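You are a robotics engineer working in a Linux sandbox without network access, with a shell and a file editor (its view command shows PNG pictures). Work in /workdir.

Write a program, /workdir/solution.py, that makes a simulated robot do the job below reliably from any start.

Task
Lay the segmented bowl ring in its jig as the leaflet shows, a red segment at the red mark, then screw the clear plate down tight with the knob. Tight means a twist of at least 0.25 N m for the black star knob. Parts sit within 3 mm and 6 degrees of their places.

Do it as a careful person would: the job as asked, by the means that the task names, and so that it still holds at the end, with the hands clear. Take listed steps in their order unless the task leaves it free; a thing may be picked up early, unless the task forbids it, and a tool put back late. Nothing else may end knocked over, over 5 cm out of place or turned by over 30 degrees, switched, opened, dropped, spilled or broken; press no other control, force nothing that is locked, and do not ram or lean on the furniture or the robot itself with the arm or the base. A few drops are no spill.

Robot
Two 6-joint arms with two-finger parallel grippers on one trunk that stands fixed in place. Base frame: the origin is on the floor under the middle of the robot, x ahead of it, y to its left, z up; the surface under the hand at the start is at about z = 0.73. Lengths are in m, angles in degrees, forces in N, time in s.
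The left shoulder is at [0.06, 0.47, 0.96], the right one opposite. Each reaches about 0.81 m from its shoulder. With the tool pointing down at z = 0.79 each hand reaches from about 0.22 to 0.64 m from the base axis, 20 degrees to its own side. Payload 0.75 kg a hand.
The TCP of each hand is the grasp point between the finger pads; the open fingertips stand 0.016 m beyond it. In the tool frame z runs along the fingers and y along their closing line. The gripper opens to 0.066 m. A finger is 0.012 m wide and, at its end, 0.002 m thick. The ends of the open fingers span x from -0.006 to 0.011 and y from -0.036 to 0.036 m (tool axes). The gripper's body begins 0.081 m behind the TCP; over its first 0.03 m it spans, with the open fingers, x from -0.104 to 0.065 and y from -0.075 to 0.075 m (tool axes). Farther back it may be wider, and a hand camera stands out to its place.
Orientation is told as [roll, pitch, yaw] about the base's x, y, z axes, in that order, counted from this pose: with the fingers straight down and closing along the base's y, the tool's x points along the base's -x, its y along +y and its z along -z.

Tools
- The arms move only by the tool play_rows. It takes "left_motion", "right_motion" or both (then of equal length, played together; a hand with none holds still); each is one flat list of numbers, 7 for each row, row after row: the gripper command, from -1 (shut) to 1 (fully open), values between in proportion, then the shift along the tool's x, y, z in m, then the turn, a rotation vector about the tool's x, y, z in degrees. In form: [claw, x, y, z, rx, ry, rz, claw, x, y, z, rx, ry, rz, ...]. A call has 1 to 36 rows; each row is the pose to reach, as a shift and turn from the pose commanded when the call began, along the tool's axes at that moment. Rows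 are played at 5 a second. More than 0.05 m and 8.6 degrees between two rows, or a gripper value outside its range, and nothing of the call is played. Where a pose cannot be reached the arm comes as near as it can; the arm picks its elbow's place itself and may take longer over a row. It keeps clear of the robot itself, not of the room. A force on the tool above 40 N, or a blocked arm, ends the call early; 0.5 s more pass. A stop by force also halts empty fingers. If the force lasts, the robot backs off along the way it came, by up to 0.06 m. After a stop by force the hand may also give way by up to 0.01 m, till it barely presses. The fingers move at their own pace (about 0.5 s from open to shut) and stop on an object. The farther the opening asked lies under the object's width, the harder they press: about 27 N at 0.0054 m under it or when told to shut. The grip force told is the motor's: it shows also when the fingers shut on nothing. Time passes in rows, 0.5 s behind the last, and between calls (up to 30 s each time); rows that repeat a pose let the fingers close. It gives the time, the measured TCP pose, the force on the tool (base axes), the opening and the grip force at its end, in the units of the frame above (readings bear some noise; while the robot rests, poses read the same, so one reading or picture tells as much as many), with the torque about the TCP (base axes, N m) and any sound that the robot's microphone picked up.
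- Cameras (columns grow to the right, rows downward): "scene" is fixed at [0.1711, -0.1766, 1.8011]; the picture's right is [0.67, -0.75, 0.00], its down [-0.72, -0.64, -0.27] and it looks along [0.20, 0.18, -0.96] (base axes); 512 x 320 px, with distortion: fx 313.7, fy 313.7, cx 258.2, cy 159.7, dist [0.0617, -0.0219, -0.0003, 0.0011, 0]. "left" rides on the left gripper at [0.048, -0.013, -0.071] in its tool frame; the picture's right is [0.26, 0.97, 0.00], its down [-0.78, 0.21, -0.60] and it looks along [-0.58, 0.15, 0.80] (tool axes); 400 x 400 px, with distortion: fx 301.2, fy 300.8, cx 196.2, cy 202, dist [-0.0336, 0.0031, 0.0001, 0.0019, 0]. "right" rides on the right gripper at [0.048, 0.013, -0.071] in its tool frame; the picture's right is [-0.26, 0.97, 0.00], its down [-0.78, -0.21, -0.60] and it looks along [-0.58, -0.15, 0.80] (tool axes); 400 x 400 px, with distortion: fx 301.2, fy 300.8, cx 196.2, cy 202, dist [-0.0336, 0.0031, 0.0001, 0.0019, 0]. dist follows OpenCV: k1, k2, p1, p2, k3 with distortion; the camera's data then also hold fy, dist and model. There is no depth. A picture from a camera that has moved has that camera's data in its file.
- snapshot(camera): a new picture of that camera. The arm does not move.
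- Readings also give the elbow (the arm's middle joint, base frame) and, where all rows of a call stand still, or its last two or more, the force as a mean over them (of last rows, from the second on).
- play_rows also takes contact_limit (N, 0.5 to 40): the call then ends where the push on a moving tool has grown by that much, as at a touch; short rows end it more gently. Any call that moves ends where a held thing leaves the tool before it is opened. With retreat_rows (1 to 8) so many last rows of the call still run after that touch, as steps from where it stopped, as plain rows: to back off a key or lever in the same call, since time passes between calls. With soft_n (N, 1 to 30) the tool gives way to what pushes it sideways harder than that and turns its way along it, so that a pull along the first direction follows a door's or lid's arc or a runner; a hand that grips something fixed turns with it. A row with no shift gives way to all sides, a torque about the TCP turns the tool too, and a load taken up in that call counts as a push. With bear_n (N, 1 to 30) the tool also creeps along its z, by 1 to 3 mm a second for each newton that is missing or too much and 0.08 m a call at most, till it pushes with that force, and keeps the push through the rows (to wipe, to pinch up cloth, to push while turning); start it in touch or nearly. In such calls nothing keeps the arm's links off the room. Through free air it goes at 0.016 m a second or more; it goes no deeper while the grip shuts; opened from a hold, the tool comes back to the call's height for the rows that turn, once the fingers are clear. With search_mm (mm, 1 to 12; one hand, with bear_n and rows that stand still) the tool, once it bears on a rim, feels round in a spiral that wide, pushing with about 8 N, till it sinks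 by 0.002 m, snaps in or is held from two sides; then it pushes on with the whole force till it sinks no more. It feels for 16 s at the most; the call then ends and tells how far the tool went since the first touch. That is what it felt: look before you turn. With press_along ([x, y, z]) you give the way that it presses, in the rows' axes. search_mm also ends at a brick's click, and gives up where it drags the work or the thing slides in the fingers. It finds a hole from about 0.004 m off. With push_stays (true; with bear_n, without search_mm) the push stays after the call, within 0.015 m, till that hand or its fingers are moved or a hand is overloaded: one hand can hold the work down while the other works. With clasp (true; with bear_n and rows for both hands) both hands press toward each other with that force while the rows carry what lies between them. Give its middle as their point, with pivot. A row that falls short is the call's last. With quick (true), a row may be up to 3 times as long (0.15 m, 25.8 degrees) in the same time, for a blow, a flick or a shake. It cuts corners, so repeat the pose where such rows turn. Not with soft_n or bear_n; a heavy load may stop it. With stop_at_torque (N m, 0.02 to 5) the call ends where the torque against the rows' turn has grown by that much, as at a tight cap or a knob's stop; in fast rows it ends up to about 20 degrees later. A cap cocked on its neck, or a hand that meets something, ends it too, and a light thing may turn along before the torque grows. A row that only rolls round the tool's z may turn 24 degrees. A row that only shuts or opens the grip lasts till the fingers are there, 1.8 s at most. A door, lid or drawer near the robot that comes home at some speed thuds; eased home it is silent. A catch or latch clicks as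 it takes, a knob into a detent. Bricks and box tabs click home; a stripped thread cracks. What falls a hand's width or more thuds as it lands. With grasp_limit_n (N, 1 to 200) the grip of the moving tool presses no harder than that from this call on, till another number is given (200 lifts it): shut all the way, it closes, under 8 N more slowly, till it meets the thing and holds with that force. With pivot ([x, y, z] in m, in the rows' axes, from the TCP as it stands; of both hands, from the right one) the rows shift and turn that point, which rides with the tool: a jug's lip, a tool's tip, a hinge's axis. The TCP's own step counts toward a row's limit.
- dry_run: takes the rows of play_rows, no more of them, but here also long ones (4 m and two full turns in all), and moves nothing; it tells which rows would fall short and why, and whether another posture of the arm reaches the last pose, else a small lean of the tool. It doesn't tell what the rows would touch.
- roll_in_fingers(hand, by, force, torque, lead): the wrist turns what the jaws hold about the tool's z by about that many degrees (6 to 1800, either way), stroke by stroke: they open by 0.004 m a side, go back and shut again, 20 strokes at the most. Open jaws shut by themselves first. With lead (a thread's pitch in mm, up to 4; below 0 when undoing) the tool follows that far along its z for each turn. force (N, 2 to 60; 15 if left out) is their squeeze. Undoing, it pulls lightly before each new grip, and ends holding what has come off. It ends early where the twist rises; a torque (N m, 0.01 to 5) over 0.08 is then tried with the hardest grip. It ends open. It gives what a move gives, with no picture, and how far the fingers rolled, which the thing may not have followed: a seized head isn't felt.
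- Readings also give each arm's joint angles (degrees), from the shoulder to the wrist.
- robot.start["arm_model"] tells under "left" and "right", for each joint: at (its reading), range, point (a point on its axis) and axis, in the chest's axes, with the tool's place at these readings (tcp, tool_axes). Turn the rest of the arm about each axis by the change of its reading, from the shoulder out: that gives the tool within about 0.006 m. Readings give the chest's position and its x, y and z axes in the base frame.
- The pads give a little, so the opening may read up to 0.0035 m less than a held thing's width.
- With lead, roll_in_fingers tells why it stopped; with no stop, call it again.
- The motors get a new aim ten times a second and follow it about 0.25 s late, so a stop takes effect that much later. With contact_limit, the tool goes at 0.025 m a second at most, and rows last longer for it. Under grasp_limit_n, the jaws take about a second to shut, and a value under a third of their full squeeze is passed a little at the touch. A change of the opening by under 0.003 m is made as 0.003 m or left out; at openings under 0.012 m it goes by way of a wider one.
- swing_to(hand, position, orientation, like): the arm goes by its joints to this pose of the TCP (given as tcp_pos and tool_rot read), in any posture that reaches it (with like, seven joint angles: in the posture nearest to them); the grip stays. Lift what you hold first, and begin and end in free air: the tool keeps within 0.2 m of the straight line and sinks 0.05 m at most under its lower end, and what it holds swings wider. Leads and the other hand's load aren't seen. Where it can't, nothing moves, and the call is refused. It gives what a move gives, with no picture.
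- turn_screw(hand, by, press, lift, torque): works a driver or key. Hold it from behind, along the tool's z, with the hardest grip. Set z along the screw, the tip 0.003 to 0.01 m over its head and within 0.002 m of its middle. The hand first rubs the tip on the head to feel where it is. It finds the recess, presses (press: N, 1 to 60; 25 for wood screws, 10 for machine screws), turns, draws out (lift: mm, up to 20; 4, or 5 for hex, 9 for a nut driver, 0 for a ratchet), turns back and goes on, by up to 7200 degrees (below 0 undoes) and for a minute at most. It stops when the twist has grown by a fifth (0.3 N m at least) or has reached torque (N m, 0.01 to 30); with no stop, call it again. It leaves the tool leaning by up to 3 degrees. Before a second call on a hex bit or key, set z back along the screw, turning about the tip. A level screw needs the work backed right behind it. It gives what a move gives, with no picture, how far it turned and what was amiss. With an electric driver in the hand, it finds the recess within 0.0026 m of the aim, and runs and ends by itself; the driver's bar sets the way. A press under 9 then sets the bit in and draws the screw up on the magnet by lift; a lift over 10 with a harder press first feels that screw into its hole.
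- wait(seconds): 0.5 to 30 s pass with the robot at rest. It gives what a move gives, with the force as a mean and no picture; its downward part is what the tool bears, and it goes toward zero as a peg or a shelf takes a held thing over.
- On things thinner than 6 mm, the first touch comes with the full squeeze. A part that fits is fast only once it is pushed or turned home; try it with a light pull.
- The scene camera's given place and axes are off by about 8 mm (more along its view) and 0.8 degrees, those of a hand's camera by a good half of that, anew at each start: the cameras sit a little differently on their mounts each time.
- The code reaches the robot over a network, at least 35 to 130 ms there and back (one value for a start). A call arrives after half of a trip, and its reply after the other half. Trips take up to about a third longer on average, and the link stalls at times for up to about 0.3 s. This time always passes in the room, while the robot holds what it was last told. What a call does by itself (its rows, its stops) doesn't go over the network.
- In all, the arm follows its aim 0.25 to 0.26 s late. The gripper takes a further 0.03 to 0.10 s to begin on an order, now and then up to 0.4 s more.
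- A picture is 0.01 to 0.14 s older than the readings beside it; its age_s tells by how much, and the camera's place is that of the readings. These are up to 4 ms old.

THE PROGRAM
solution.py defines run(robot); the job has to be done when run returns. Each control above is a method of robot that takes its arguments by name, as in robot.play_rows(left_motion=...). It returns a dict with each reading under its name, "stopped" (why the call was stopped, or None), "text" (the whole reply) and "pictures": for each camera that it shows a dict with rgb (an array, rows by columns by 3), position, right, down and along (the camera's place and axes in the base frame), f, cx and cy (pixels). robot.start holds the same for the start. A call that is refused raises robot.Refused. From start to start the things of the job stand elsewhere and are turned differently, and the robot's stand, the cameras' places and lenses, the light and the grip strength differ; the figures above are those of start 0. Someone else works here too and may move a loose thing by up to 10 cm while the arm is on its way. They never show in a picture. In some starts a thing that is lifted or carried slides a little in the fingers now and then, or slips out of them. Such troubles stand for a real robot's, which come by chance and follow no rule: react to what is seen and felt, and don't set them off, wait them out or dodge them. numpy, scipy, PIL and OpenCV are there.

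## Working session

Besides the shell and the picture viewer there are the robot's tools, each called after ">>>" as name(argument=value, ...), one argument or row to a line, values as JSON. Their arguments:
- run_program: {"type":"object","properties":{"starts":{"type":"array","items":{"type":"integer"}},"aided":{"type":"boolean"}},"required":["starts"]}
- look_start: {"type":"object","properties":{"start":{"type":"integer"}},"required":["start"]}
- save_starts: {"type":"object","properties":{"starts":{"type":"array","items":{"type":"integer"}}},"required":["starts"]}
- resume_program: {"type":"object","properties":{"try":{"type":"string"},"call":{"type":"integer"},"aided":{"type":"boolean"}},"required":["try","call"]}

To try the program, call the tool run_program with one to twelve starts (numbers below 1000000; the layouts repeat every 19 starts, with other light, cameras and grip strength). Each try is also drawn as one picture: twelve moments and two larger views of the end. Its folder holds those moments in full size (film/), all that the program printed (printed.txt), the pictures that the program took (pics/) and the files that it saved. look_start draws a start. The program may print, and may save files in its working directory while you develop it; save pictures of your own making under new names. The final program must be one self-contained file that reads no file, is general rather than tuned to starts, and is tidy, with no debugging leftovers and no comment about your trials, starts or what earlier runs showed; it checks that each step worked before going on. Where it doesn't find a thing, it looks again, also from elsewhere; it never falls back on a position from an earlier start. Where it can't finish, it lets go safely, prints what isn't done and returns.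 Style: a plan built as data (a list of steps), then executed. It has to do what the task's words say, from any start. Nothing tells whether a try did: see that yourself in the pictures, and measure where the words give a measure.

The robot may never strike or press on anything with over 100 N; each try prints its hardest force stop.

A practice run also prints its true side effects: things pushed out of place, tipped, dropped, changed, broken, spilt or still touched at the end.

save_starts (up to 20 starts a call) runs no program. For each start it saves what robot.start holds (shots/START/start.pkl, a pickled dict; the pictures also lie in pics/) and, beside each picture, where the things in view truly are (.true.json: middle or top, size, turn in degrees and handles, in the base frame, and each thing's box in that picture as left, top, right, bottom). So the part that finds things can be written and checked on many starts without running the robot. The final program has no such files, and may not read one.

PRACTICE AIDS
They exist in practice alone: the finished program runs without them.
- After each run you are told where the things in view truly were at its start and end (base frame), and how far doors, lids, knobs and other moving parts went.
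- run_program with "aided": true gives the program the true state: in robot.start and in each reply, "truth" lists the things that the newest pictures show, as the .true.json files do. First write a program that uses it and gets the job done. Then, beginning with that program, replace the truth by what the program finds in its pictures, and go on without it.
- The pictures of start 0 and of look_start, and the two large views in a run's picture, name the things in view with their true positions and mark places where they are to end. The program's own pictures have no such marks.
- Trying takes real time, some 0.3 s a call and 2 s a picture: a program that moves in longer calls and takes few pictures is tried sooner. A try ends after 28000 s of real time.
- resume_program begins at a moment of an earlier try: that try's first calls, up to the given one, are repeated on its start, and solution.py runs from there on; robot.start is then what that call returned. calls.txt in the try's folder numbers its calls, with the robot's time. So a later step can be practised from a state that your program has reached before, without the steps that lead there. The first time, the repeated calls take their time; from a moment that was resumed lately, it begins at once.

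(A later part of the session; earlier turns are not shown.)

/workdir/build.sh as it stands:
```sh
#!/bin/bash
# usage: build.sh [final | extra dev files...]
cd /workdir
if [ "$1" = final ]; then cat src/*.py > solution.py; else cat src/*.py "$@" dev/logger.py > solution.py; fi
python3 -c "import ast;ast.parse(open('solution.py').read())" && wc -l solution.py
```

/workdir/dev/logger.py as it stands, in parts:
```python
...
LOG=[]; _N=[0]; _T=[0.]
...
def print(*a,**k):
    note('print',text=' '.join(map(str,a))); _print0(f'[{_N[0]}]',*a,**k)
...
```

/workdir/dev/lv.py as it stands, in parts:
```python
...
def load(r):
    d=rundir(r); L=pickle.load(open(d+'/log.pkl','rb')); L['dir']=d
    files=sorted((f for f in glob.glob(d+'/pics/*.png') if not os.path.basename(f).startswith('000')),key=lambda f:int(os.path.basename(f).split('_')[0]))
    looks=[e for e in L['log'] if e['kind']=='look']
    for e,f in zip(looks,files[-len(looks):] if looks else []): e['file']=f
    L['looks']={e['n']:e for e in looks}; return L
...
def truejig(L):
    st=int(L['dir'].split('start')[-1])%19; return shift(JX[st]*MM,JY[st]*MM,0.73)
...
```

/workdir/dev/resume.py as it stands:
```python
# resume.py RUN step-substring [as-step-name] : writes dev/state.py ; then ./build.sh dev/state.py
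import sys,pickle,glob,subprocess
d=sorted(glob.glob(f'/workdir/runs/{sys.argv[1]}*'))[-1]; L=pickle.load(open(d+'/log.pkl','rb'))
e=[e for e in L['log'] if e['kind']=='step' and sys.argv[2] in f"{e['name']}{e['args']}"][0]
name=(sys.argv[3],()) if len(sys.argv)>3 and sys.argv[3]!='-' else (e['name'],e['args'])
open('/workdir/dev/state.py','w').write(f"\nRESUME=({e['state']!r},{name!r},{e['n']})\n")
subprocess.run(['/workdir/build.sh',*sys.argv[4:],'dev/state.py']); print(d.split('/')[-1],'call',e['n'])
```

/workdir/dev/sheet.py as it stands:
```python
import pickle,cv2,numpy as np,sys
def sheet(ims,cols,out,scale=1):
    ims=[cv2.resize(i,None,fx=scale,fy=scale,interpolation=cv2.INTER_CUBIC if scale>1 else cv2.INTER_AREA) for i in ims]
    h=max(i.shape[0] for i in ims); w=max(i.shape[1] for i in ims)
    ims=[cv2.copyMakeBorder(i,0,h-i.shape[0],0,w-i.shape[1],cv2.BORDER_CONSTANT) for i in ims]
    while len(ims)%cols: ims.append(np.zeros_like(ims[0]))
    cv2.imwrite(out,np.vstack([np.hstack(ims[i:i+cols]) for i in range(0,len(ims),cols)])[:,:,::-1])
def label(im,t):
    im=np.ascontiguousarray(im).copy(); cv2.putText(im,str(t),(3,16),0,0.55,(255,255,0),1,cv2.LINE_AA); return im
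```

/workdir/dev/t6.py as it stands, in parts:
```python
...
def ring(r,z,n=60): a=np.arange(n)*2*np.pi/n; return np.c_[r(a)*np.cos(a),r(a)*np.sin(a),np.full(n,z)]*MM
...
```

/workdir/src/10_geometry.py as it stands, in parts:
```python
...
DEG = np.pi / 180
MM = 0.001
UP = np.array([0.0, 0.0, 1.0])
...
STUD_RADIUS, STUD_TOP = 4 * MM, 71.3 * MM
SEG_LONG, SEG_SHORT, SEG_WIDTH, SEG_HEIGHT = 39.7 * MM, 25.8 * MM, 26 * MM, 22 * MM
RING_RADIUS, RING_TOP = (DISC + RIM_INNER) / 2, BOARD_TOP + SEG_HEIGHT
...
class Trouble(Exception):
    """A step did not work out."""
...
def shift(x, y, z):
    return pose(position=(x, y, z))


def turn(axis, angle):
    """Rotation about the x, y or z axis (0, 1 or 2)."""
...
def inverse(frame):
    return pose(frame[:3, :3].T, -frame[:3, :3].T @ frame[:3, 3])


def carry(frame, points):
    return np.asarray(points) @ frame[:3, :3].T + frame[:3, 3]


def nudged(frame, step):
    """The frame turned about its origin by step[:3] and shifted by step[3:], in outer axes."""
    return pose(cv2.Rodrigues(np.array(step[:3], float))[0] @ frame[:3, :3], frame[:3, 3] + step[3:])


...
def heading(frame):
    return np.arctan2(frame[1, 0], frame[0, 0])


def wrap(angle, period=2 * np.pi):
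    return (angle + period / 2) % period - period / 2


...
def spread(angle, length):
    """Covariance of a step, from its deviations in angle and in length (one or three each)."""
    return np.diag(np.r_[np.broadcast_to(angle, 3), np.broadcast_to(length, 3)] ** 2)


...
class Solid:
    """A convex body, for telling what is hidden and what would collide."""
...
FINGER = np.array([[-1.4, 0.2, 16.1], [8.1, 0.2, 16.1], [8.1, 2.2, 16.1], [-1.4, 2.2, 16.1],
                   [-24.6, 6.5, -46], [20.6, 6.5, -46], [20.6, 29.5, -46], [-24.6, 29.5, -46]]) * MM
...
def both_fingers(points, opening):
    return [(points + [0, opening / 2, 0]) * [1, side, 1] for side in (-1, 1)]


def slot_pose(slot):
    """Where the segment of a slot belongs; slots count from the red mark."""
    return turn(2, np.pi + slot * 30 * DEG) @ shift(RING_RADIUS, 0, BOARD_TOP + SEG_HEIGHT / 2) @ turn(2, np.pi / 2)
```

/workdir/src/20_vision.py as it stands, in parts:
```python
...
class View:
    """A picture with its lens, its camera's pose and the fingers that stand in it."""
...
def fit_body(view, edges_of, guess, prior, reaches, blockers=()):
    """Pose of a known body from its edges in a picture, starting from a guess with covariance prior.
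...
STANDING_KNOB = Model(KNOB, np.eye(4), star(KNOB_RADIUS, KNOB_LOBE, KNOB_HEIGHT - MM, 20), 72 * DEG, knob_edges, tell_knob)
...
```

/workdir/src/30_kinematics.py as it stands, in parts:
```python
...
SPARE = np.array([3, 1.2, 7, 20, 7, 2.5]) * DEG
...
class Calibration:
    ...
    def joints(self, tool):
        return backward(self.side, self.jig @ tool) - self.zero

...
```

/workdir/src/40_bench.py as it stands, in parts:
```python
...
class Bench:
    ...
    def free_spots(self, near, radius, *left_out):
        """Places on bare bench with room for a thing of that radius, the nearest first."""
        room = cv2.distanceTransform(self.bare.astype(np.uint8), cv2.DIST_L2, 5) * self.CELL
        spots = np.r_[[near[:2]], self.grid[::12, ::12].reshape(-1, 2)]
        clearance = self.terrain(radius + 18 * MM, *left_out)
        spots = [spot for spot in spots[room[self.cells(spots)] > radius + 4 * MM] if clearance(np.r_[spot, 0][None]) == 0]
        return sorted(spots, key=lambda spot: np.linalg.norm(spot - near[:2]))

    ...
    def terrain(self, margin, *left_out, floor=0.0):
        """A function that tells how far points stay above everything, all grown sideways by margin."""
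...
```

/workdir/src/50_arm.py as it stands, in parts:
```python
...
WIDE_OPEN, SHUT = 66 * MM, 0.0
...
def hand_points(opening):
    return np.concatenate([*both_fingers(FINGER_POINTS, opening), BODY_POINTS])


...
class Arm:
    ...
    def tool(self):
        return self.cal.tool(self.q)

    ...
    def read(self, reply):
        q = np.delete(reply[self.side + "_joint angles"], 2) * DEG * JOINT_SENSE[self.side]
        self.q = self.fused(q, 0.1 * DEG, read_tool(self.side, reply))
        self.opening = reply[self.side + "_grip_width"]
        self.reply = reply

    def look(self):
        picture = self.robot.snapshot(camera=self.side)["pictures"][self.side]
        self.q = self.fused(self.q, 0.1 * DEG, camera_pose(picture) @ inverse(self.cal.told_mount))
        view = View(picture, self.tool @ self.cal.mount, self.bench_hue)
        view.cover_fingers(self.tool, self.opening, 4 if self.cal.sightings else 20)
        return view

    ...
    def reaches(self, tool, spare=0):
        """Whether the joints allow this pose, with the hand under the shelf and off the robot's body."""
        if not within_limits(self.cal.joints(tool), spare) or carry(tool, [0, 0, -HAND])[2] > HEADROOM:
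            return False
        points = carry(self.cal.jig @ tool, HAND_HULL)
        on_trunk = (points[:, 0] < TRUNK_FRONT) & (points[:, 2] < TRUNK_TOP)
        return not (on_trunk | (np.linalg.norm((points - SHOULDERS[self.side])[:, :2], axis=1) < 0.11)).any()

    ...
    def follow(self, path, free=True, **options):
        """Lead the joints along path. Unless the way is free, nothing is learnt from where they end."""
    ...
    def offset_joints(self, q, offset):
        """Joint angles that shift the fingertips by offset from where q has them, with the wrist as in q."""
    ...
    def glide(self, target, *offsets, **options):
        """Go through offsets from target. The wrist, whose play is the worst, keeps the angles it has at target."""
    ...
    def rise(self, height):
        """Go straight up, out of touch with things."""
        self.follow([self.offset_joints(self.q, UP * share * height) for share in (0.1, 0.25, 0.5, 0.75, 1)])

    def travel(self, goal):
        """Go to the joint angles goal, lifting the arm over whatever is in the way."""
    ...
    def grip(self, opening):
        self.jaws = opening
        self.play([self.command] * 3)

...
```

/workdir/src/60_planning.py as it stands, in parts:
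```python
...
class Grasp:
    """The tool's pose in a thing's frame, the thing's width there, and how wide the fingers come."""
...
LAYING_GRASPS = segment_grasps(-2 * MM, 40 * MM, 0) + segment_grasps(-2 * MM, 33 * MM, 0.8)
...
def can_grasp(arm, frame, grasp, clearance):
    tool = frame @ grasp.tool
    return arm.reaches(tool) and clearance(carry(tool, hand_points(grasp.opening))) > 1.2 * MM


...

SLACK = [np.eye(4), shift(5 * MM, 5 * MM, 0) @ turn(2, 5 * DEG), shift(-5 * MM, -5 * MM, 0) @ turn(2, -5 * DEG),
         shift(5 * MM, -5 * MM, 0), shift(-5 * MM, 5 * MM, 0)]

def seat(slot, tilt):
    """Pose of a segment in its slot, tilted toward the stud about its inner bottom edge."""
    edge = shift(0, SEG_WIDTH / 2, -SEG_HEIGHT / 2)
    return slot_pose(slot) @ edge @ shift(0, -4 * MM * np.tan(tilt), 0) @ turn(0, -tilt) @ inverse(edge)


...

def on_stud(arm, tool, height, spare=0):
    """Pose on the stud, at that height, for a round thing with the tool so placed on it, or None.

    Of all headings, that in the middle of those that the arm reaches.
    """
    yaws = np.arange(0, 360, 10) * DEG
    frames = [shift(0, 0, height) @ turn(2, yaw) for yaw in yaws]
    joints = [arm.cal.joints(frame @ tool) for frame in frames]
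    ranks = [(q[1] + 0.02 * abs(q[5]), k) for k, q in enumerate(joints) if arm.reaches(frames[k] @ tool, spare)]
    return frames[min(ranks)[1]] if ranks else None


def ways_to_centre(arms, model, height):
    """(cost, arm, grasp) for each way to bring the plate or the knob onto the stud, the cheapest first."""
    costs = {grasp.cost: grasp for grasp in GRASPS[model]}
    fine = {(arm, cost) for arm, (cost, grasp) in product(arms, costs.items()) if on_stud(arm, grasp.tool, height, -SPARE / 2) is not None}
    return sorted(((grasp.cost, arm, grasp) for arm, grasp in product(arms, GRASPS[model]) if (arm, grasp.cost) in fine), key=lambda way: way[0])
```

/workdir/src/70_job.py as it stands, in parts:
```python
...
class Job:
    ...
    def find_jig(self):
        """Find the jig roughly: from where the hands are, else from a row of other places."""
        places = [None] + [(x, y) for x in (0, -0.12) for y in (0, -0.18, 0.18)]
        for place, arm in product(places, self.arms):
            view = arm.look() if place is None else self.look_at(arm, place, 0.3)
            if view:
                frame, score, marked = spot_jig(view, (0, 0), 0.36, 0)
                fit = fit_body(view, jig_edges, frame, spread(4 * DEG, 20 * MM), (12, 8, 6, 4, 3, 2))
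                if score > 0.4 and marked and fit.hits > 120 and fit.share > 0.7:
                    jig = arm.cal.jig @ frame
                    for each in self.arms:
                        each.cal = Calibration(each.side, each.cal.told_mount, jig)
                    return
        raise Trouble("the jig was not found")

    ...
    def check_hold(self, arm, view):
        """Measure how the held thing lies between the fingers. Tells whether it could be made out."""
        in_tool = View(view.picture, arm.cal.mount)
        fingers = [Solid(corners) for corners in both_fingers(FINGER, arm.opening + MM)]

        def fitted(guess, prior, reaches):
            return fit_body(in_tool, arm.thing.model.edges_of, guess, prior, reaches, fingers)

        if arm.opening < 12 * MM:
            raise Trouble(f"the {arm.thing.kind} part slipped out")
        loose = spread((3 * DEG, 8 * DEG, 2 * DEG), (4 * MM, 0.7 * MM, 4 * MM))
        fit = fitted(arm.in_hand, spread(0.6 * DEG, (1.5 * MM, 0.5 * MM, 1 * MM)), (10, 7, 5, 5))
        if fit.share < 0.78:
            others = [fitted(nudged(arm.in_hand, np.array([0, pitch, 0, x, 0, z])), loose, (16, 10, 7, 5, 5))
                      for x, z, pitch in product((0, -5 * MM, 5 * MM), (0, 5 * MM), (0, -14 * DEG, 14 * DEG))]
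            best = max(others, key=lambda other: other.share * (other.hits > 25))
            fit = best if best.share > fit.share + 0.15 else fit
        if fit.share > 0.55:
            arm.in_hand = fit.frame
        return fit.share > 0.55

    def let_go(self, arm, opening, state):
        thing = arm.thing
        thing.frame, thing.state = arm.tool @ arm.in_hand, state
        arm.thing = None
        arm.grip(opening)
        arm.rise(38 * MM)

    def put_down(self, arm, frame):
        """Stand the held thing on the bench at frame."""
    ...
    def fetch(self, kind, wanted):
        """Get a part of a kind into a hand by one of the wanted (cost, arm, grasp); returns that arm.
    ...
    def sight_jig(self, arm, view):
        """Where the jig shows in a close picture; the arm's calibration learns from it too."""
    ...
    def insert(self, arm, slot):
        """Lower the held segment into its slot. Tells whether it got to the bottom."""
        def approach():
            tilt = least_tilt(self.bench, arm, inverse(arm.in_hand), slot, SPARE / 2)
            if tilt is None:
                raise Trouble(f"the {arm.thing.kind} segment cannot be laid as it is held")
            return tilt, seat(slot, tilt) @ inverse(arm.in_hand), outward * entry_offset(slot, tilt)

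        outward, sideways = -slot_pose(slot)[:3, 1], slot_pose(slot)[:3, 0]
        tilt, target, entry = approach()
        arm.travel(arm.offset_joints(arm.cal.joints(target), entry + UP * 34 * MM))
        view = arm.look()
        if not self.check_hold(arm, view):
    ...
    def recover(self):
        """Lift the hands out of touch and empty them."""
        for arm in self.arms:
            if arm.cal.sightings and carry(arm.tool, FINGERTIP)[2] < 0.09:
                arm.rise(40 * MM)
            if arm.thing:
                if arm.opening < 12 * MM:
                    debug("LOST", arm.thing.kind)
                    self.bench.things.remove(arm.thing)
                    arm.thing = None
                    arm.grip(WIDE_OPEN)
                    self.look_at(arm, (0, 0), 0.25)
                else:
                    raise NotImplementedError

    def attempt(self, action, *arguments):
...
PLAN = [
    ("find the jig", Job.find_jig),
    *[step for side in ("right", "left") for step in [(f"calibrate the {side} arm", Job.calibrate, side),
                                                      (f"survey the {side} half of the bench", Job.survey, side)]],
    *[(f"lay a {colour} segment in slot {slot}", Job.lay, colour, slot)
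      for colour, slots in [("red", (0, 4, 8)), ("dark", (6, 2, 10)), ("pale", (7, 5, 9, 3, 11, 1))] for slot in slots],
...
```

View /workdir/dev/a.png

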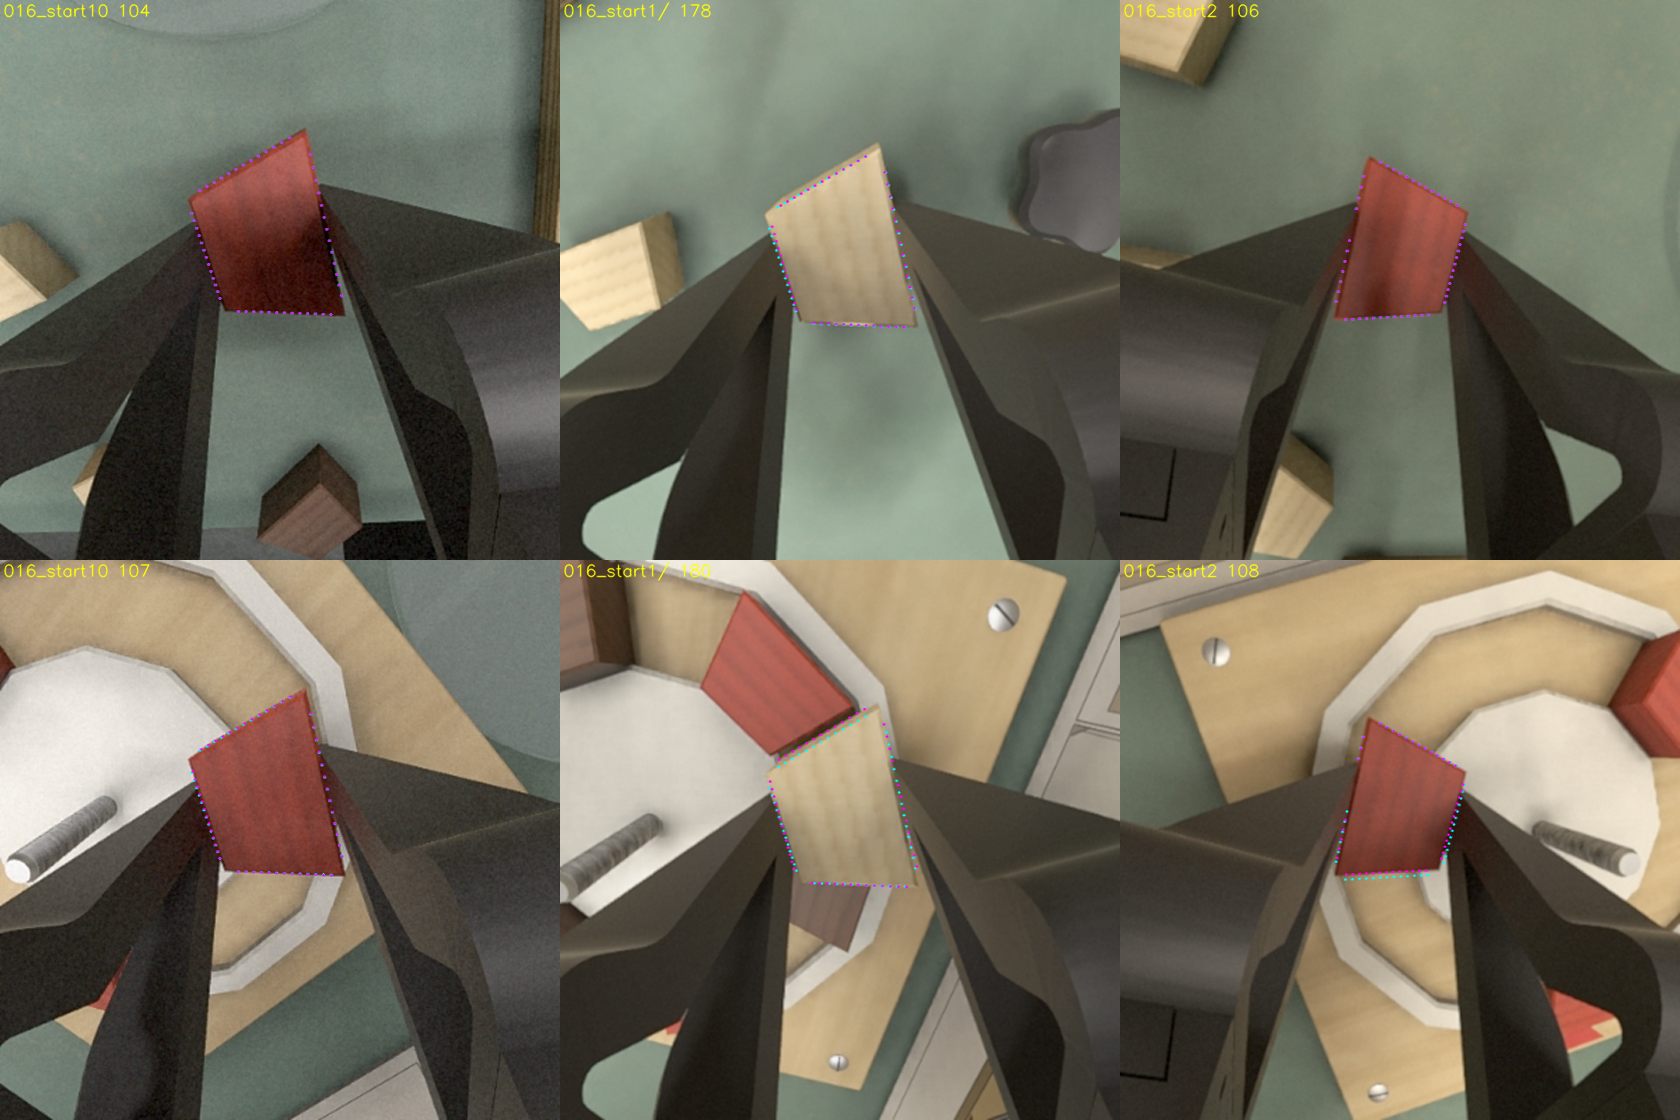

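```bash
cd /workdir/dev; cat > t12.py <<'EOF'
# held thing: truth vs pose predicted from the grasp (first in_hand)
from lv import *
for r in sys.argv[1:]:
    L=load(r); J=truejig(L); first=None; out=[]
    for n,e in L['looks'].items():
        if e['in_hand'] is None: first=None; continue
        if e['who'].startswith('pick') or first is None: first=e['in_hand']; out.append('|')
        P=e['tool']@first
        c=[(np.linalg.norm(carry(inverse(J),t['centre'])-P[:3,3]),k) for k,t in enumerate(e['truth'])]
        t=e['truth'][min(c)[1]]; d=(carry(inverse(J),t['centre'])-P[:3,3])/MM
        out.append(f"{n}:({d[0]:.0f},{d[1]:.0f},{d[2]:.1f}) {t['tilt']}/{np.arccos(P[2,2])/DEG:.0f}")
    print(r,*out)
EOF
python3 t12.py 016_start2 s1 016_start10 013_start6 013_start0
```

```text
016_start2 | 70:(3,-2,0.5) 6/6 72:(-0,-1,-0.3) 2/2 | 88:(3,-1,-0.5) 4/4 90:(-0,1,-0.2) 2/2 | 106:(2,2,-1.7) 2/2 108:(2,-0,-3.8) 4/1
s1 | 66:(-0,-0,0.1) 3/3 68:(-0,-1,-0.2) 3/2 | 83:(-0,-0,1.1) 7/7 86:(0,-0,1.1) 2/2 | 103:(1,-3,-1.3) 3/3 105:(-2,1,-1.3) 2/2 | 123:(0,-0,-0.1) 2/2 125:(0,-1,-0.4) 1/1 | 141:(-1,1,0.7) 5/5 143:(-1,-0,0.6) 2/3 | 159:(1,-0,-0.4) 5/5 161:(1,0,-0.4) 1/1 | 178:(-0,0,-0.1) 3/3 180:(0,0,-0.5) 2/2
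016_start10 | 68:(3,0,1.1) 3/3 71:(0,-0,-1.2) 3/3 | 86:(1,-0,0.9) 7/7 88:(1,0,-0.0) 1/1 | 104:(-1,-1,-1.7) 1/1 107:(-0,0,1.2) 1/1
013_start6 | 74:(-0,-1,-0.5) 1/1 76:(1,-1,-1.4) 2/3 | 91:(-1,-2,-1.0) 4/4 93:(1,1,-1.8) 1/2 | 109:(-1,2,-1.0) 2/2 112:(0,-2,-0.9) 2/2 | 124:(0,-0,-2.4) 2/2 127:(1,0,-2.0) 1/1 | 152:(2,0,-0.8) 4/4 154:(1,-0,-1.2) 2/2 | 169:(2,1,-2.5) 4/4 171:(1,-2,-3.0) 1/1 | 189:(-0,-1,-1.5) 3/3 191:(-1,-0,-1.2) 2/2 | 208:(0,-1,-2.3) 2/3 210:(1,-1,-2.0) 17/17 | 226:(1,1,-1.6) 3/4 229:(-1,-2,-2.0) 2/2 | 246:(-1,-0,-2.3) 2/2 248:(0,2,-1.7) 2/2 | 263:(-1,-0,-2.0) 0/0 265:(-2,-0,-1.5) 3/3 | 281:(1,0,-2.9) 1/1 283:(-0,-0,-1.9) 2/2 | 301:(1,0,-2.0) 2/2 303:(1,-0,-1.0) 3/3 | 317:(-0,-0,-2.0) 1/1 320:(0,2,-2.2) 1/1 | 337:(1,3,-2.0) 2/3 339:(-2,-2,-1.9) 3/3 | 353:(-1,-1,-1.5) 1/1 355:(-1,1,-1.0) 2/2 364:(-0,1,-1.2) 1/2 373:(-0,1,-1.6) 2/2
013_start0 | 65:(-2,1,-2.1) 3/3 67:(0,-1,-3.0) 2/2 | 82:(-2,1,-2.7) 3/3 84:(-1,-0,-2.6) 1/1 | 132:(2,-0,1.2) 2/2 135:(0,0,0.2) 5/5 | 152:(-1,1,-1.3) 3/2 154:(-1,1,-1.9) 2/2 | 174:(1,0,-2.1) 1/1 177:(-0,-0,-3.8) 11/11 | 194:(-2,-1,-2.1) 3/3 196:(0,0,-0.5) 2/1 | 214:(1,1,-1.1) 1/1 216:(0,-0,-1.2) 2/2 | 233:(0,1,-2.2) 2/2 235:(-1,-2,-5.4) 4/2 | 252:(1,1,-1.2) 3/3 254:(-1,0,-2.5) 1/1 | 271:(2,-0,-0.1) 4/4 274:(0,0,-1.5) 3/3 | 288:(1,1,-1.3) 1/1 290:(-0,-0,-2.4) 2/2 | 308:(2,-2,-0.6) 2/2 310:(0,2,-1.2) 0/0 | 328:(-1,0,-2.2) 2/2 331:(-1,-0,-1.6) 3/3 | 343:(0,-0,-2.3) 3/3 345:(0,-1,-1.8) 2/2
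```

```bash
cd /workdir; python3 - <<'EOF'
def sub(path, old, new, count=1):
    s=open(path).read(); assert s.count(old)>=1, (path, old[:60]); open(path,'w').write(s.replace(old,new,count))
def between(path, a, b, new):
    s=open(path).read(); i=s.index(a); j=s.index(b,i) if b else len(s); open(path,'w').write(s[:i]+new+s[j:])
between('src/70_job.py','        in_tool = View(view.picture, arm.cal.mount)\n        fingers = [Solid','    def let_go','''        if arm.opening < 12 * MM:
            raise Trouble(f"the {arm.thing.kind} part slipped out")
        in_tool = View(view.picture, arm.cal.mount)
        fingers = [Solid(corners) for corners in both_fingers(FINGER, arm.opening + MM)]
        down = np.r_[0, 0, 0, -arm.tool[2, :3]] * [1, 1, 1, 1, 0, 1]
        prior = spread((0.6 * DEG, 1.2 * DEG, 0.6 * DEG), (1.2 * MM, 0.5 * MM, MM)) + np.outer(down, down) * (2 * MM) ** 2
        best = None
        for slid, looseness in [(0, 1), (3 * MM, 2), (6 * MM, 4), (0, 16)]:
            fit = fit_body(in_tool, arm.thing.model.edges_of, nudged(arm.in_hand, down * slid), prior * looseness,
                           (11, 8, 6, 6), fingers)
            best = fit if best is None or fit.share > best.share + 0.15 else best
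            if best.share > 0.7:
                break
        if best.share > 0.5:
            arm.in_hand = best.frame
        return best.share > 0.5

''')
between('src/60_planning.py','def seat(slot','def on_stud','''def seat(slot, tilt, skew):
    """Pose of a segment in its slot, tilted toward the stud about its inner bottom edge and skewed along the ring."""
    edge = shift(0, SEG_WIDTH / 2, -SEG_HEIGHT / 2)
    return (slot_pose(slot) @ edge @ shift(0, -4 * MM * np.tan(tilt), 0) @ turn(0, -tilt) @ inverse(edge)
            @ turn(1, skew))


def entry_offset(slot, tilt):
    """How far outward a segment comes down; one that goes between two others is then wedged inward."""
    return -slot_pose(slot)[:3, 1] * (6 * MM + 13 * MM * np.tan(tilt)) * (slot % 2)


def seating(arm, tool, slot, clearance, skews=(0,), spare=0):
    """(tilt, tool pose) that comes nearest to laying a segment flat with the tool so placed on it, or None."""
    points = hand_points(SEG_WIDTH + 11 * MM)
    points = points[points[:, 2] < -8 * MM]
    for tilt, skew in sorted(product(np.arange(0, 23, 2) * DEG, skews), key=lambda way: way[0] + 3 * abs(way[1])):
        target = seat(slot, tilt, skew) @ tool
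        if (arm.reaches(target, spare) and arm.reaches(shift(*entry_offset(slot, tilt) / 2) @ target, spare)
                and clearance(carry(target, points)) > 1.5 * MM):
            return tilt, target
    return None


def ways_to_lay(bench, arms, slot):
    """(cost, arm, grasp) for each way to bring a segment into a slot, the cheapest first."""
    ways, clearance = [], bench.terrain(4 * MM)
    for arm, grasp in product(arms, LAYING_GRASPS):
        found = seating(arm, grasp.tool, slot, clearance)
        if found:
            tilt, target = found
            stretch = max(arm.cal.joints(target)[1] - 62 * DEG, 0) / (8 * DEG)
            ways.append((grasp.cost * (1.5 if slot % 2 else 1) + tilt / (2.5 * DEG) + stretch, arm, grasp))
    return sorted(ways, key=lambda way: way[0])


''')
between('src/70_job.py','        def approach():','        view = arm.look()\n        if not self.check_hold','''        def approach():
            found = seating(arm, inverse(arm.in_hand), slot, clearance, np.arange(-4, 5, 2) * DEG, SPARE / 2)
            if found is None:
                raise Trouble(f"the {arm.thing.kind} segment cannot be laid as it is held")
            return *found, entry_offset(slot, found[0])

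        outward, sideways, clearance = -slot_pose(slot)[:3, 1], slot_pose(slot)[:3, 0], self.bench.terrain(2 * MM)
        tilt, target, entry = approach()
        arm.travel(arm.offset_joints(arm.cal.joints(target), entry + UP * 34 * MM))
''')
sub('src/70_job.py','''                    raise NotImplementedError
''','''                    self.put_down(arm, set_aside(self.bench, arm))
''')
sub('src/60_planning.py','''SLACK = [''','''def set_aside(bench, arm):
    """A free place near the hand where it can stand the thing that it holds."""
    model, clearance = arm.thing.model, bench.terrain(10 * MM)
    grasp = Grasp(inverse(arm.in_hand), arm.opening, round(arm.opening + 14 * MM, 3), 0)
    yaws = sorted(np.arange(-180, 180, 20) * DEG, key=abs) + heading(arm.tool @ arm.in_hand @ inverse(model.rest))
    for spot, yaw in product(bench.free_spots(arm.tool[:3, 3], model.radius), yaws):
        frame = shift(*spot, 0) @ turn(2, yaw) @ model.rest
        if can_grasp(arm, frame, grasp, clearance):
            return frame
    raise Trouble(f"there is no place to put the {arm.thing.kind} part down")


SLACK = [''')
EOF
python3 dev/resume.py 016_start10 "'red', 8"
```

```text
1520 solution.py
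016_start10 call 95
```

```bash
cd /workdir; ./build.sh
```

```text
1518 solution.py
```

>>> run_program(
  starts=[10,2,7],
  aided=true,
)

```text
start 10: the program ran to its end; ended at 1046 s after 426 calls; force stops 0; side effects: none; picture: runs/017_start10/film.png
truly, at the start (base frame, m): red segment middle [0.343, 0.082, 0.741], turned 5.0 degrees; pale segment middle [0.358, -0.303, 0.741], turned -135.0 degrees; dark segment middle [0.221, 0.086, 0.741], turned 135.0 degrees; pale segment middle [0.358, -0.23, 0.741], turned 16.0 degrees; red segment middle [0.411, -0.43, 0.741], turned -179.0 degrees; pale segment middle [0.333, 0.242, 0.741], turned -84.0 degrees; dark segment middle [0.252, -0.202, 0.741], turned -148.0 degrees; pale segment middle [0.241, 0.161, 0.741], turned -64.0 degrees; red segment middle [0.252, -0.455, 0.741], turned 65.0 degrees; pale segment middle [0.333, 0.181, 0.741], turned -74.0 degrees; dark segment middle [0.343, -0.367, 0.741], turned 47.0 degrees; pale segment middle [0.281, 0.019, 0.741], turned 179.0 degrees; clear press plate middle [0.468, 0.083, 0.742], turned -85.0 degrees; black star knob middle [0.489, -0.349, 0.742], turned -139.0 degrees; hardwood dowel middle [0.655, -0.177, 1.274], turned -90.0 degrees; timber offcut middle [0.65, -0.115, 1.277], turned -85.0 degrees
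truly, at the end (base frame, m): red segment middle [0.447, -0.047, 0.756], turned 150.0 degrees; pale segment middle [0.469, -0.069, 0.756], turned 120.0 degrees; dark segment middle [0.386, -0.046, 0.756], turned -150.0 degrees; pale segment middle [0.416, -0.162, 0.756], turned 0.0 degrees; red segment middle [0.353, -0.1, 0.756], turned -90.0 degrees; pale segment middle [0.362, -0.069, 0.756], turned -119.0 degrees; dark segment middle [0.383, -0.154, 0.756], turned -30.0 degrees; pale segment middle [0.362, -0.131, 0.756], turned -60.0 degrees; red segment middle [0.446, -0.153, 0.756], turned 30.0 degrees; pale segment middle [0.416, -0.038, 0.756], turned 180.0 degrees; dark segment middle [0.477, -0.1, 0.756], turned 90.0 degrees; pale segment middle [0.469, -0.131, 0.756], turned 60.0 degrees; clear press plate middle [0.416, -0.1, 0.779], turned -46.0 degrees; black star knob middle [0.489, -0.349, 0.742], turned -139.0 degrees; dark wooden button middle [0.315, 0.48, 0.749], turned -90.0 degrees; brass cap nut middle [0.315, 0.525, 0.758], turned -90.0 degrees
[227] Trying again: no loose dark part was found
calls 426 t 1046.3 cpu 72

start 2: the program ran to its end; ended at 938 s after 411 calls; force stops 0; side effects: none; picture: runs/017_start2/film.png
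truly, at the start (base frame, m): red segment middle [0.362, 0.147, 0.741], turned -96.0 degrees; pale segment middle [0.291, -0.206, 0.741], turned -124.0 degrees; dark segment middle [0.302, -0.13, 0.741], turned -111.0 degrees; pale segment middle [0.421, -0.233, 0.741], turned -116.0 degrees; red segment middle [0.385, -0.423, 0.741], turned 135.0 degrees; pale segment middle [0.403, 0.301, 0.741], turned -2.0 degrees; dark segment middle [0.349, -0.251, 0.741], turned -68.0 degrees; pale segment middle [0.288, 0.2, 0.741], turned 171.0 degrees; red segment middle [0.291, -0.441, 0.741], turned -50.0 degrees; pale segment middle [0.288, 0.116, 0.741], turned -80.0 degrees; dark segment middle [0.502, -0.405, 0.741], turned -122.0 degrees; pale segment middle [0.336, 0.043, 0.741], turned -116.0 degrees; clear press plate middle [0.543, 0.186, 0.742], turned -111.0 degrees; black star knob middle [0.457, -0.308, 0.742], turned 135.0 degrees; ring leaflet middle [0.668, -0.176, 0.863], turned -90.0 degrees; timber offcut middle [0.7, -0.115, 1.277], turned -85.0 degrees
truly, at the end (base frame, m): red segment middle [0.497, -0.046, 0.756], turned 150.0 degrees; pale segment middle [0.519, -0.069, 0.756], turned 120.0 degrees; dark segment middle [0.434, -0.154, 0.756], turned -30.0 degrees; pale segment middle [0.465, -0.162, 0.756], turned 0.0 degrees; red segment middle [0.403, -0.098, 0.756], turned -90.0 degrees; pale segment middle [0.411, -0.129, 0.756], turned -60.0 degrees; dark segment middle [0.527, -0.099, 0.756], turned 90.0 degrees; pale segment middle [0.412, -0.068, 0.756], turned -120.0 degrees; red segment middle [0.497, -0.153, 0.756], turned 30.0 degrees; pale segment middle [0.466, -0.038, 0.756], turned 180.0 degrees; dark segment middle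 [0.435, -0.046, 0.756], turned -150.0 degrees; pale segment middle [0.519, -0.131, 0.756], turned 60.0 degrees; clear press plate middle [0.465, -0.101, 0.779], turned -78.0 degrees; black star knob middle [0.457, -0.308, 0.742], turned 135.0 degrees; dark wooden button middle [0.365, 0.48, 0.749], turned -90.0 degrees; brass cap nut middle [0.365, 0.525, 0.758], turned -90.0 degrees
[66] Trying again: the red part was not where it had been
[214] Trying again: the pale segment does not go into its slot
calls 411 t 937.5 cpu 39

start 7: the program ran to its end; ended at 896 s after 389 calls; force stops 0; side effects: none; picture: runs/017_start7/film.png
truly, at the start (base frame, m): red segment middle [0.456, 0.231, 0.741], turned -114.0 degrees; pale segment middle [0.494, -0.175, 0.741], turned -144.0 degrees; dark segment middle [0.35, 0.041, 0.741], turned -53.0 degrees; pale segment middle [0.347, -0.246, 0.741], turned 65.0 degrees; red segment middle [0.425, -0.381, 0.741], turned -27.0 degrees; pale segment middle [0.339, 0.284, 0.741], turned -57.0 degrees; dark segment middle [0.347, -0.049, 0.741], turned -142.0 degrees; pale segment middle [0.514, 0.129, 0.741], turned 21.0 degrees; red segment middle [0.358, -0.357, 0.741], turned 105.0 degrees; pale segment middle [0.454, 0.368, 0.741], turned -104.0 degrees; dark segment middle [0.604, -0.224, 0.741], turned 120.0 degrees; pale segment middle [0.405, 0.159, 0.741], turned -140.0 degrees; clear press plate middle [0.601, 0.293, 0.742], turned -93.0 degrees; black star knob middle [0.584, -0.126, 0.742], turned -95.0 degrees; dark wooden button middle [0.415, 0.58, 0.749], turned -90.0 degrees; brass cap nut middle [0.415, 0.625, 0.758], turned -90.0 degrees
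truly, at the end (base frame, m): red segment middle [0.453, 0.001, 0.756], turned -90.0 degrees; pale segment middle [0.461, -0.031, 0.756], turned -61.0 degrees; dark segment middle [0.577, 0.001, 0.756], turned 90.0 degrees; pale segment middle [0.568, -0.031, 0.756], turned 60.0 degrees; red segment middle [0.546, 0.053, 0.756], turned 150.0 degrees; pale segment middle [0.515, -0.062, 0.756], turned 0.0 degrees; dark segment middle [0.484, -0.054, 0.756], turned -30.0 degrees; pale segment middle [0.462, 0.032, 0.756], turned -120.0 degrees; red segment middle [0.546, -0.054, 0.756], turned 30.0 degrees; pale segment middle [0.515, 0.062, 0.756], turned 180.0 degrees; dark segment middle [0.484, 0.054, 0.756], turned -150.0 degrees; pale segment middle [0.569, 0.032, 0.756], turned 120.0 degrees; clear press plate middle [0.515, 0.0, 0.779], turned -63.0 degrees; black star knob middle [0.584, -0.126, 0.742], turned -95.0 degrees; dark wooden button middle [0.415, 0.58, 0.749], turned -90.0 degrees; brass cap nut middle [0.415, 0.625, 0.758], turned -90.0 degrees
calls 389 t 896.0 cpu 31
```

```bash
cd /workdir/dev; cat > sm.py <<'EOF'
# compact summary of the debug prints
from lv import *
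import re
for r in sys.argv[1:]:
    L=load(r); print(r,' | '.join(f"{e['n']} "+re.sub(r'\s+',' ',re.sub(r'(\.\d)\d',r'\1',e['text'])).replace('right','r').replace(' left [','[').replace('tilt ','t') for e in L['log'] if e['kind']=='print' and 'seated' not in e['text']))
EOF
python3 sm.py 017_start10 017_start2 017_start7; python3 lv.py 017_start7 372 390 | cut -c1-140;  python3 lv.py 017_start7 368 390 -p all -s 1
```

```text
017_start10 74 slot 0 r t0[0.3 1.0 3.4] | 75  wiggled [0.4 0.5 0.8] | 92 slot 4 r t0[ 0.7 0.8 -0.0] | 111 slot 8 left t0[-0.9 -1.6 -0.2] | 130 slot 6 r t0[ 0.0 0.4 -0.3] | 147 slot 2 r t0[ 0.2 0.9 -0.5] | 227 Trying again: no loose dark part was found | 261 slot 10 r t0[ 0.6 0.6 -0.2] | 282 slot 7 r t0[0.5 0.1 1.2] | 300 slot 5 r t0[-0.5 0.3 0.3] | 319 slot 9 left t0[-0.4 -0.6 2.0] | 339 slot 3 r t0[0.9 0.3 0.2] | 358 slot 11 left t0[0.5 0.3 3.2] | 359  wiggled [0.2 0.2 3.5] | 360  wiggled [ 0.9 -2.9 5.2] | 367 slot 11 left t0[ 2.4 -1.2 5.6] | 368  wiggled [ 2.5 -2.3 7.5] | 369  wiggled [ 2.2 -2.7 8.6] | 376 slot 11 left t0[0.3 0.7 2.5] | 395 slot 1 r t0[0.0 0.1 0.2] | 416 over [-2.4 1.5 0.2] | 417 in [-1.8 0.1 -7.2] | 419 mid [-2.1 -0.7 9.9] | 420 down [-1.4 -1.2 -0.4]
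017_start2 66 Trying again: the red part was not where it had been | 81 slot 0 r t0[ 0.0 -0.5 -0.4] | 98 slot 4 r t0[ 0.1 -0.2 -0.3] | 116 slot 8 left t0[ 2.3 -0.1 3.1 ] | 117  wiggled [2.6 0.1 2.8] | 118  wiggled [ 1.8 0.9 -0.5] | 138 slot 6 r t0[ 1.0 -0.9 -0.8] | 155 slot 2 r t0[-0.1 0.1 -0.4 ] | 174 slot 10 r t0[ 0.2 -0.4 0.0] | 193 slot 7 r t2[1.6 0.5 3.7 ] | 194  wiggled [1.5 0.5 3.7 ] | 195  wiggled [1.3 0.7 3.7 ] | 202 slot 7 r t2[0.8 0.6 3.7] | 203  wiggled [0.9 0.6 3.7] | 204  wiggled [1.1 0.6 3.6] | 211 slot 7 r t2[1.5 0.0 4.2 ] | 212  wiggled [1.6 0.1 4.2 ] | 213  wiggled [1.6 0.1 4.2 ] | 214 Trying again: the pale segment does not go into its slot | 236 slot 7 r t2[-0.1 0.4 -0.7] | 255 slot 5 r t0[ 0.0 0.5 -0.0] | 274 slot 9 r t0[0.4 0.8 4.1] | 275  wiggled [0.9 0.5 4.0] | 276  wiggled [ 1.6 -0.3 -0.2] | 297 slot 3 r t0[0.0 0.7 3.5] | 298  wiggled [1.2 0.2 2.8] | 299  wiggled [0.7 0.1 0.1] | 338 slot 11 r t0[-0.3 0.2 -0.1] | 381 slot 1 r t0[1.3 0.9 3.9] | 382  wiggled [0.8 0.7 3.4] | 383  wiggled [-0.2 1.8 0.1] | 402 over [0.6 1.2 2.3] | 403 in [ 0.7 0.7 -7.2] | 405 mid [ 0.3 0.7 11.2] | 406 down [ 1.1 0.6 -0.1]
017_start7 72 slot 0 left t0[ 0.2 -0.1 -0.5 ] | 91 slot 4 r t0[-0.4 0.6 -0.6] | 126 slot 8 left t0[-1.4 -1.4 -0.0] | 160 slot 6 left t12[ 0.2 0.0 -0.7] | 178 slot 2 r t0[ 0.3 -0.1 -0.5] | 211 slot 10 left t0[ 0.3 -1.2 1.1] | 230 slot 7 left t0[ 0.3 -1.4 0.1] | 249 slot 5 r t0[0.5 1.2 4.4] | 250  wiggled [-1. 0.1 -0.2] | 269 slot 9 left t0[ 0.3 -1.4 -0.2] | 303 slot 3 r t0[-0.4 -0.2 -0.7] | 339 slot 11 left t0[-0.3 -0.2 -0.4 ] | 360 slot 1 r t0[-0.0 0.9 3.3] | 361  wiggled [-0.1 0.7 0.9] | 380 over [0.1 0.0 2.0] | 381 in [-0.5 -0.9 -5.4] | 383 mid [-0.8 -1.3 13.7] | 384 down [-0.1 -1.4 1.0]
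373 l rise<pick<fetch<lay_plate              at [ 84.9 294.8  33.4] miss [ 0.5  1.  -0.2 -4.3  1.8 -8.5] 
374 l LOOK pick<fetch<lay_plate<attempt open 36.7
374   fit plate_edges check_hold<pick<fetch<lay 80 0.87 d [ 0.1 -0.6  0.   1.1  0.3 -0.4]
375 l travel<onto_stud<lay_plate<attempt     at [ -1.7   2.9 100.4] miss [ 0.6  0.4  0.1 -1.7  2.1 -4.7] 
376 l glide<onto_stud<lay_plate<attempt      at [-1.4  2.8 93.6] miss [ 0.5  0.3  0.1 -1.3  2.  -3.5] 
377 l LOOK onto_stud<lay_plate<attempt<run open 36.7
377   fit plate_edges check_hold<onto_stud<lay_ 74 0.80 d [-0.  -0.  -0.  -0.   0.1  0.1]
377   fit jig_edges sight_jig<onto_stud<lay_p 100 0.75 d [ 0.  -0.   0.1 -0.   0.6 -0.3]
377   fit jig_edges sight_jig<onto_stud<lay_p 90 0.74 d [ 0.  -0.   0.   0.   0.4 -0.2]
378 l glide<onto_stud<lay_plate<attempt      at [-0.9  2.3 89.1] miss [ 0.4  0.1  0.2 -0.9  1.5 -2.1] 
379 l LOOK onto_stud<lay_plate<attempt<run open 36.7
379   fit plate_edges check_hold<onto_stud<lay_ 75 0.82 d [-0. -0. -0. -0.  0.  0.]
379   fit jig_edges sight_jig<onto_stud<lay_p 85 0.70 d [ 0.2 -0.2  0.  -0.2  0.4 -0.5]
379   fit jig_edges sight_jig<onto_stud<lay_p 88 0.77 d [ 0.  -0.   0.  -0.1  0.4 -0.5]
380 l glide<onto_stud<lay_plate<attempt      at [ 0.5  0.9 83. ] miss [-0.  -0.1  0.2  0.6 -0.3 -1.7] 
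380 PRINT over [0.17 0.07 2.01]
381 l glide<onto_stud<lay_plate<attempt      at [-0.4 -0.1 75.5] miss [-0.2 -0.1  0.1 -0.3 -1.2  0.8] 
381 PRINT in [-0.55 -0.93 -5.41]
382 l LOOK onto_stud<lay_plate<attempt<run open 36.7
383 l glide<lay_plate<attempt<run            at [-0.8 -0.4 60.3] miss [-0.6 -0.1  0.2 -0.7 -1.5  1.9] 
383 PRINT mid [-0.85 -1.31 13.75]
384 l glide<lay_plate<attempt<run            at [-0.2 -0.4 47.5] miss [-0.4 -0.2  0.1 -0.1 -1.6  2.1] 
384 PRINT down [-0.19 -1.48  1.03]
385 l LOOK lay_plate<attempt<run<run open 36.7
387 l rise<let_go<lay_plate<attempt          at [-1.4  1.2 87.6] miss [-0.1  0.1  0.1 -1.9  1.2  2.2] 
388 l LOOK lay_plate<attempt<run<run open 55.6
389 l travel<park<run<run                    at [-235.2  466.1  248.4] miss [-0.  -0.8 -0.   0.7  0.   2.6] 
[368, 374, 377, 379, 382, 385, 388]
```

View /workdir/dev/a.png

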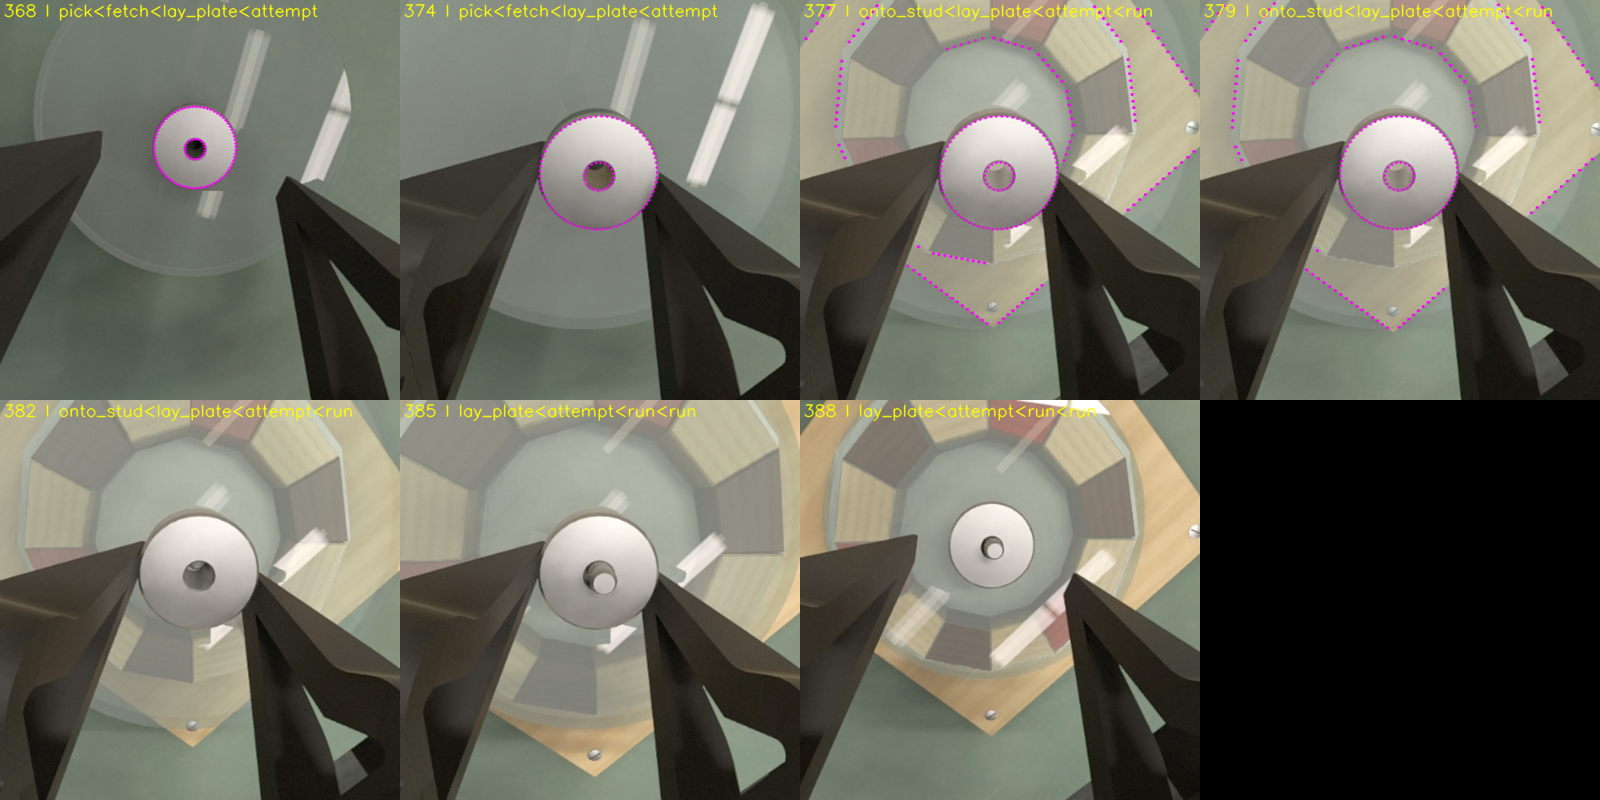

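```bash
cd /workdir; cat > dev/e10.py <<'EOF'

def _tk(robot,arm,name='knob'):
    v=arm.look(); t=[t for t in LOG[-1]['truth'] if name in t['name']]
    return {k:t[0][k] for k in ('centre','yaw','tilt')} if t else None
def knob(self):
    self.bench.things=[t for t in self.bench.things]
    for t in self.bench.things:
        if t.kind=='plate': t.frame=shift(0,0,RING_TOP)
    ways=[w for w in ways_to_centre(self.arms, STANDING_KNOB, STUD_TOP)]
    def span(arm,tool):
        ok=np.array([arm.reaches(shift(0,0,STUD_TOP-5*MM)@turn(2,y*DEG)@tool) for y in range(0,360,4)])
        return ok.sum()*4
    sp={}
    for c,a,g in ways:
        if (a,c) not in sp: sp[a,c]=span(a,g.tool)
    ways=[w for w in ways if sp[w[1],w[0]]>=90]
    arm=self.fetch('knob',ways)
    tool=inverse(arm.in_hand); print('lean',np.arccos(-tool[2,2])/DEG,span(arm,tool),arm.opening)
    mid=heading(on_stud(arm,tool,STUD_TOP))
    S=72*DEG if span(arm,tool)<300 else 144*DEG
    F=lambda h,a:shift(0,0,h)@turn(2,a)
    a0=mid+S/2
    arm.travel(arm.offset_joints(arm.cal.joints(F(STUD_TOP,a0)@tool),UP*24*MM))
    for lift in (16*MM,10*MM):
        arm.glide(F(STUD_TOP,a0)@tool,UP*lift); view=arm.look(); self.check_hold(arm,view); jig=self.sight_jig(arm,view); tool=inverse(arm.in_hand)
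    K=lambda:(arm.tool@arm.in_hand)[:3,3]/MM
    for d in (3,-2,-6):
        arm.glide(jig@F(STUD_TOP,a0)@tool,UP*d*MM,free=d>0); print(d,K(),arm.reply[arm.side+'_contact_force'],_tk(0,arm))
    h=K()[2]*MM
    for k in range(60):
        try:
            arm.follow([arm.cal.joints(jig@F(h-2*MM,a0-S*s)@tool) for s in np.linspace(0,1,int(S/DEG/6)+1)[1:]],free=False,stop_at_torque=0.4)
        except Stopped as e:
            print('STOP',e,arm.reply['text'][:900]); _tk(0,arm)
            print(k,K(),wrap(heading(arm.tool@arm.in_hand)-a0)/DEG,arm.reply[arm.side+'_wrist_torque'],_tk(0,arm)); break
        t=_tk(0,arm) if k<4 or k%4==0 else ''
        (print if t else debug)(k,K(),'%.1f'%(wrap(heading(arm.tool@arm.in_hand)-a0+S)/DEG),arm.reply[arm.side+'_wrist_torque'],arm.reply[arm.side+'_contact_force'],t)
        h-=1.25*MM*S/2/np.pi
        arm.grip(52*MM)
        if k==0: print('released',_tk(0,arm))
        arm.follow([arm.cal.joints(jig@F(h,a0-S*s)@tool) for s in np.linspace(1,0,int(S/DEG/7)+1)[1:]],free=False)
        arm.grip(SHUT)
    arm.thing=None; arm.grip(56*MM); arm.rise(40*MM)
Job.knob=knob
PLAN.append(('knob',Job.knob))
EOF
python3 dev/resume.py 017_start10 lay_plate - dev/e10.py
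```

```text
1565 solution.py
017_start10 call 399
```

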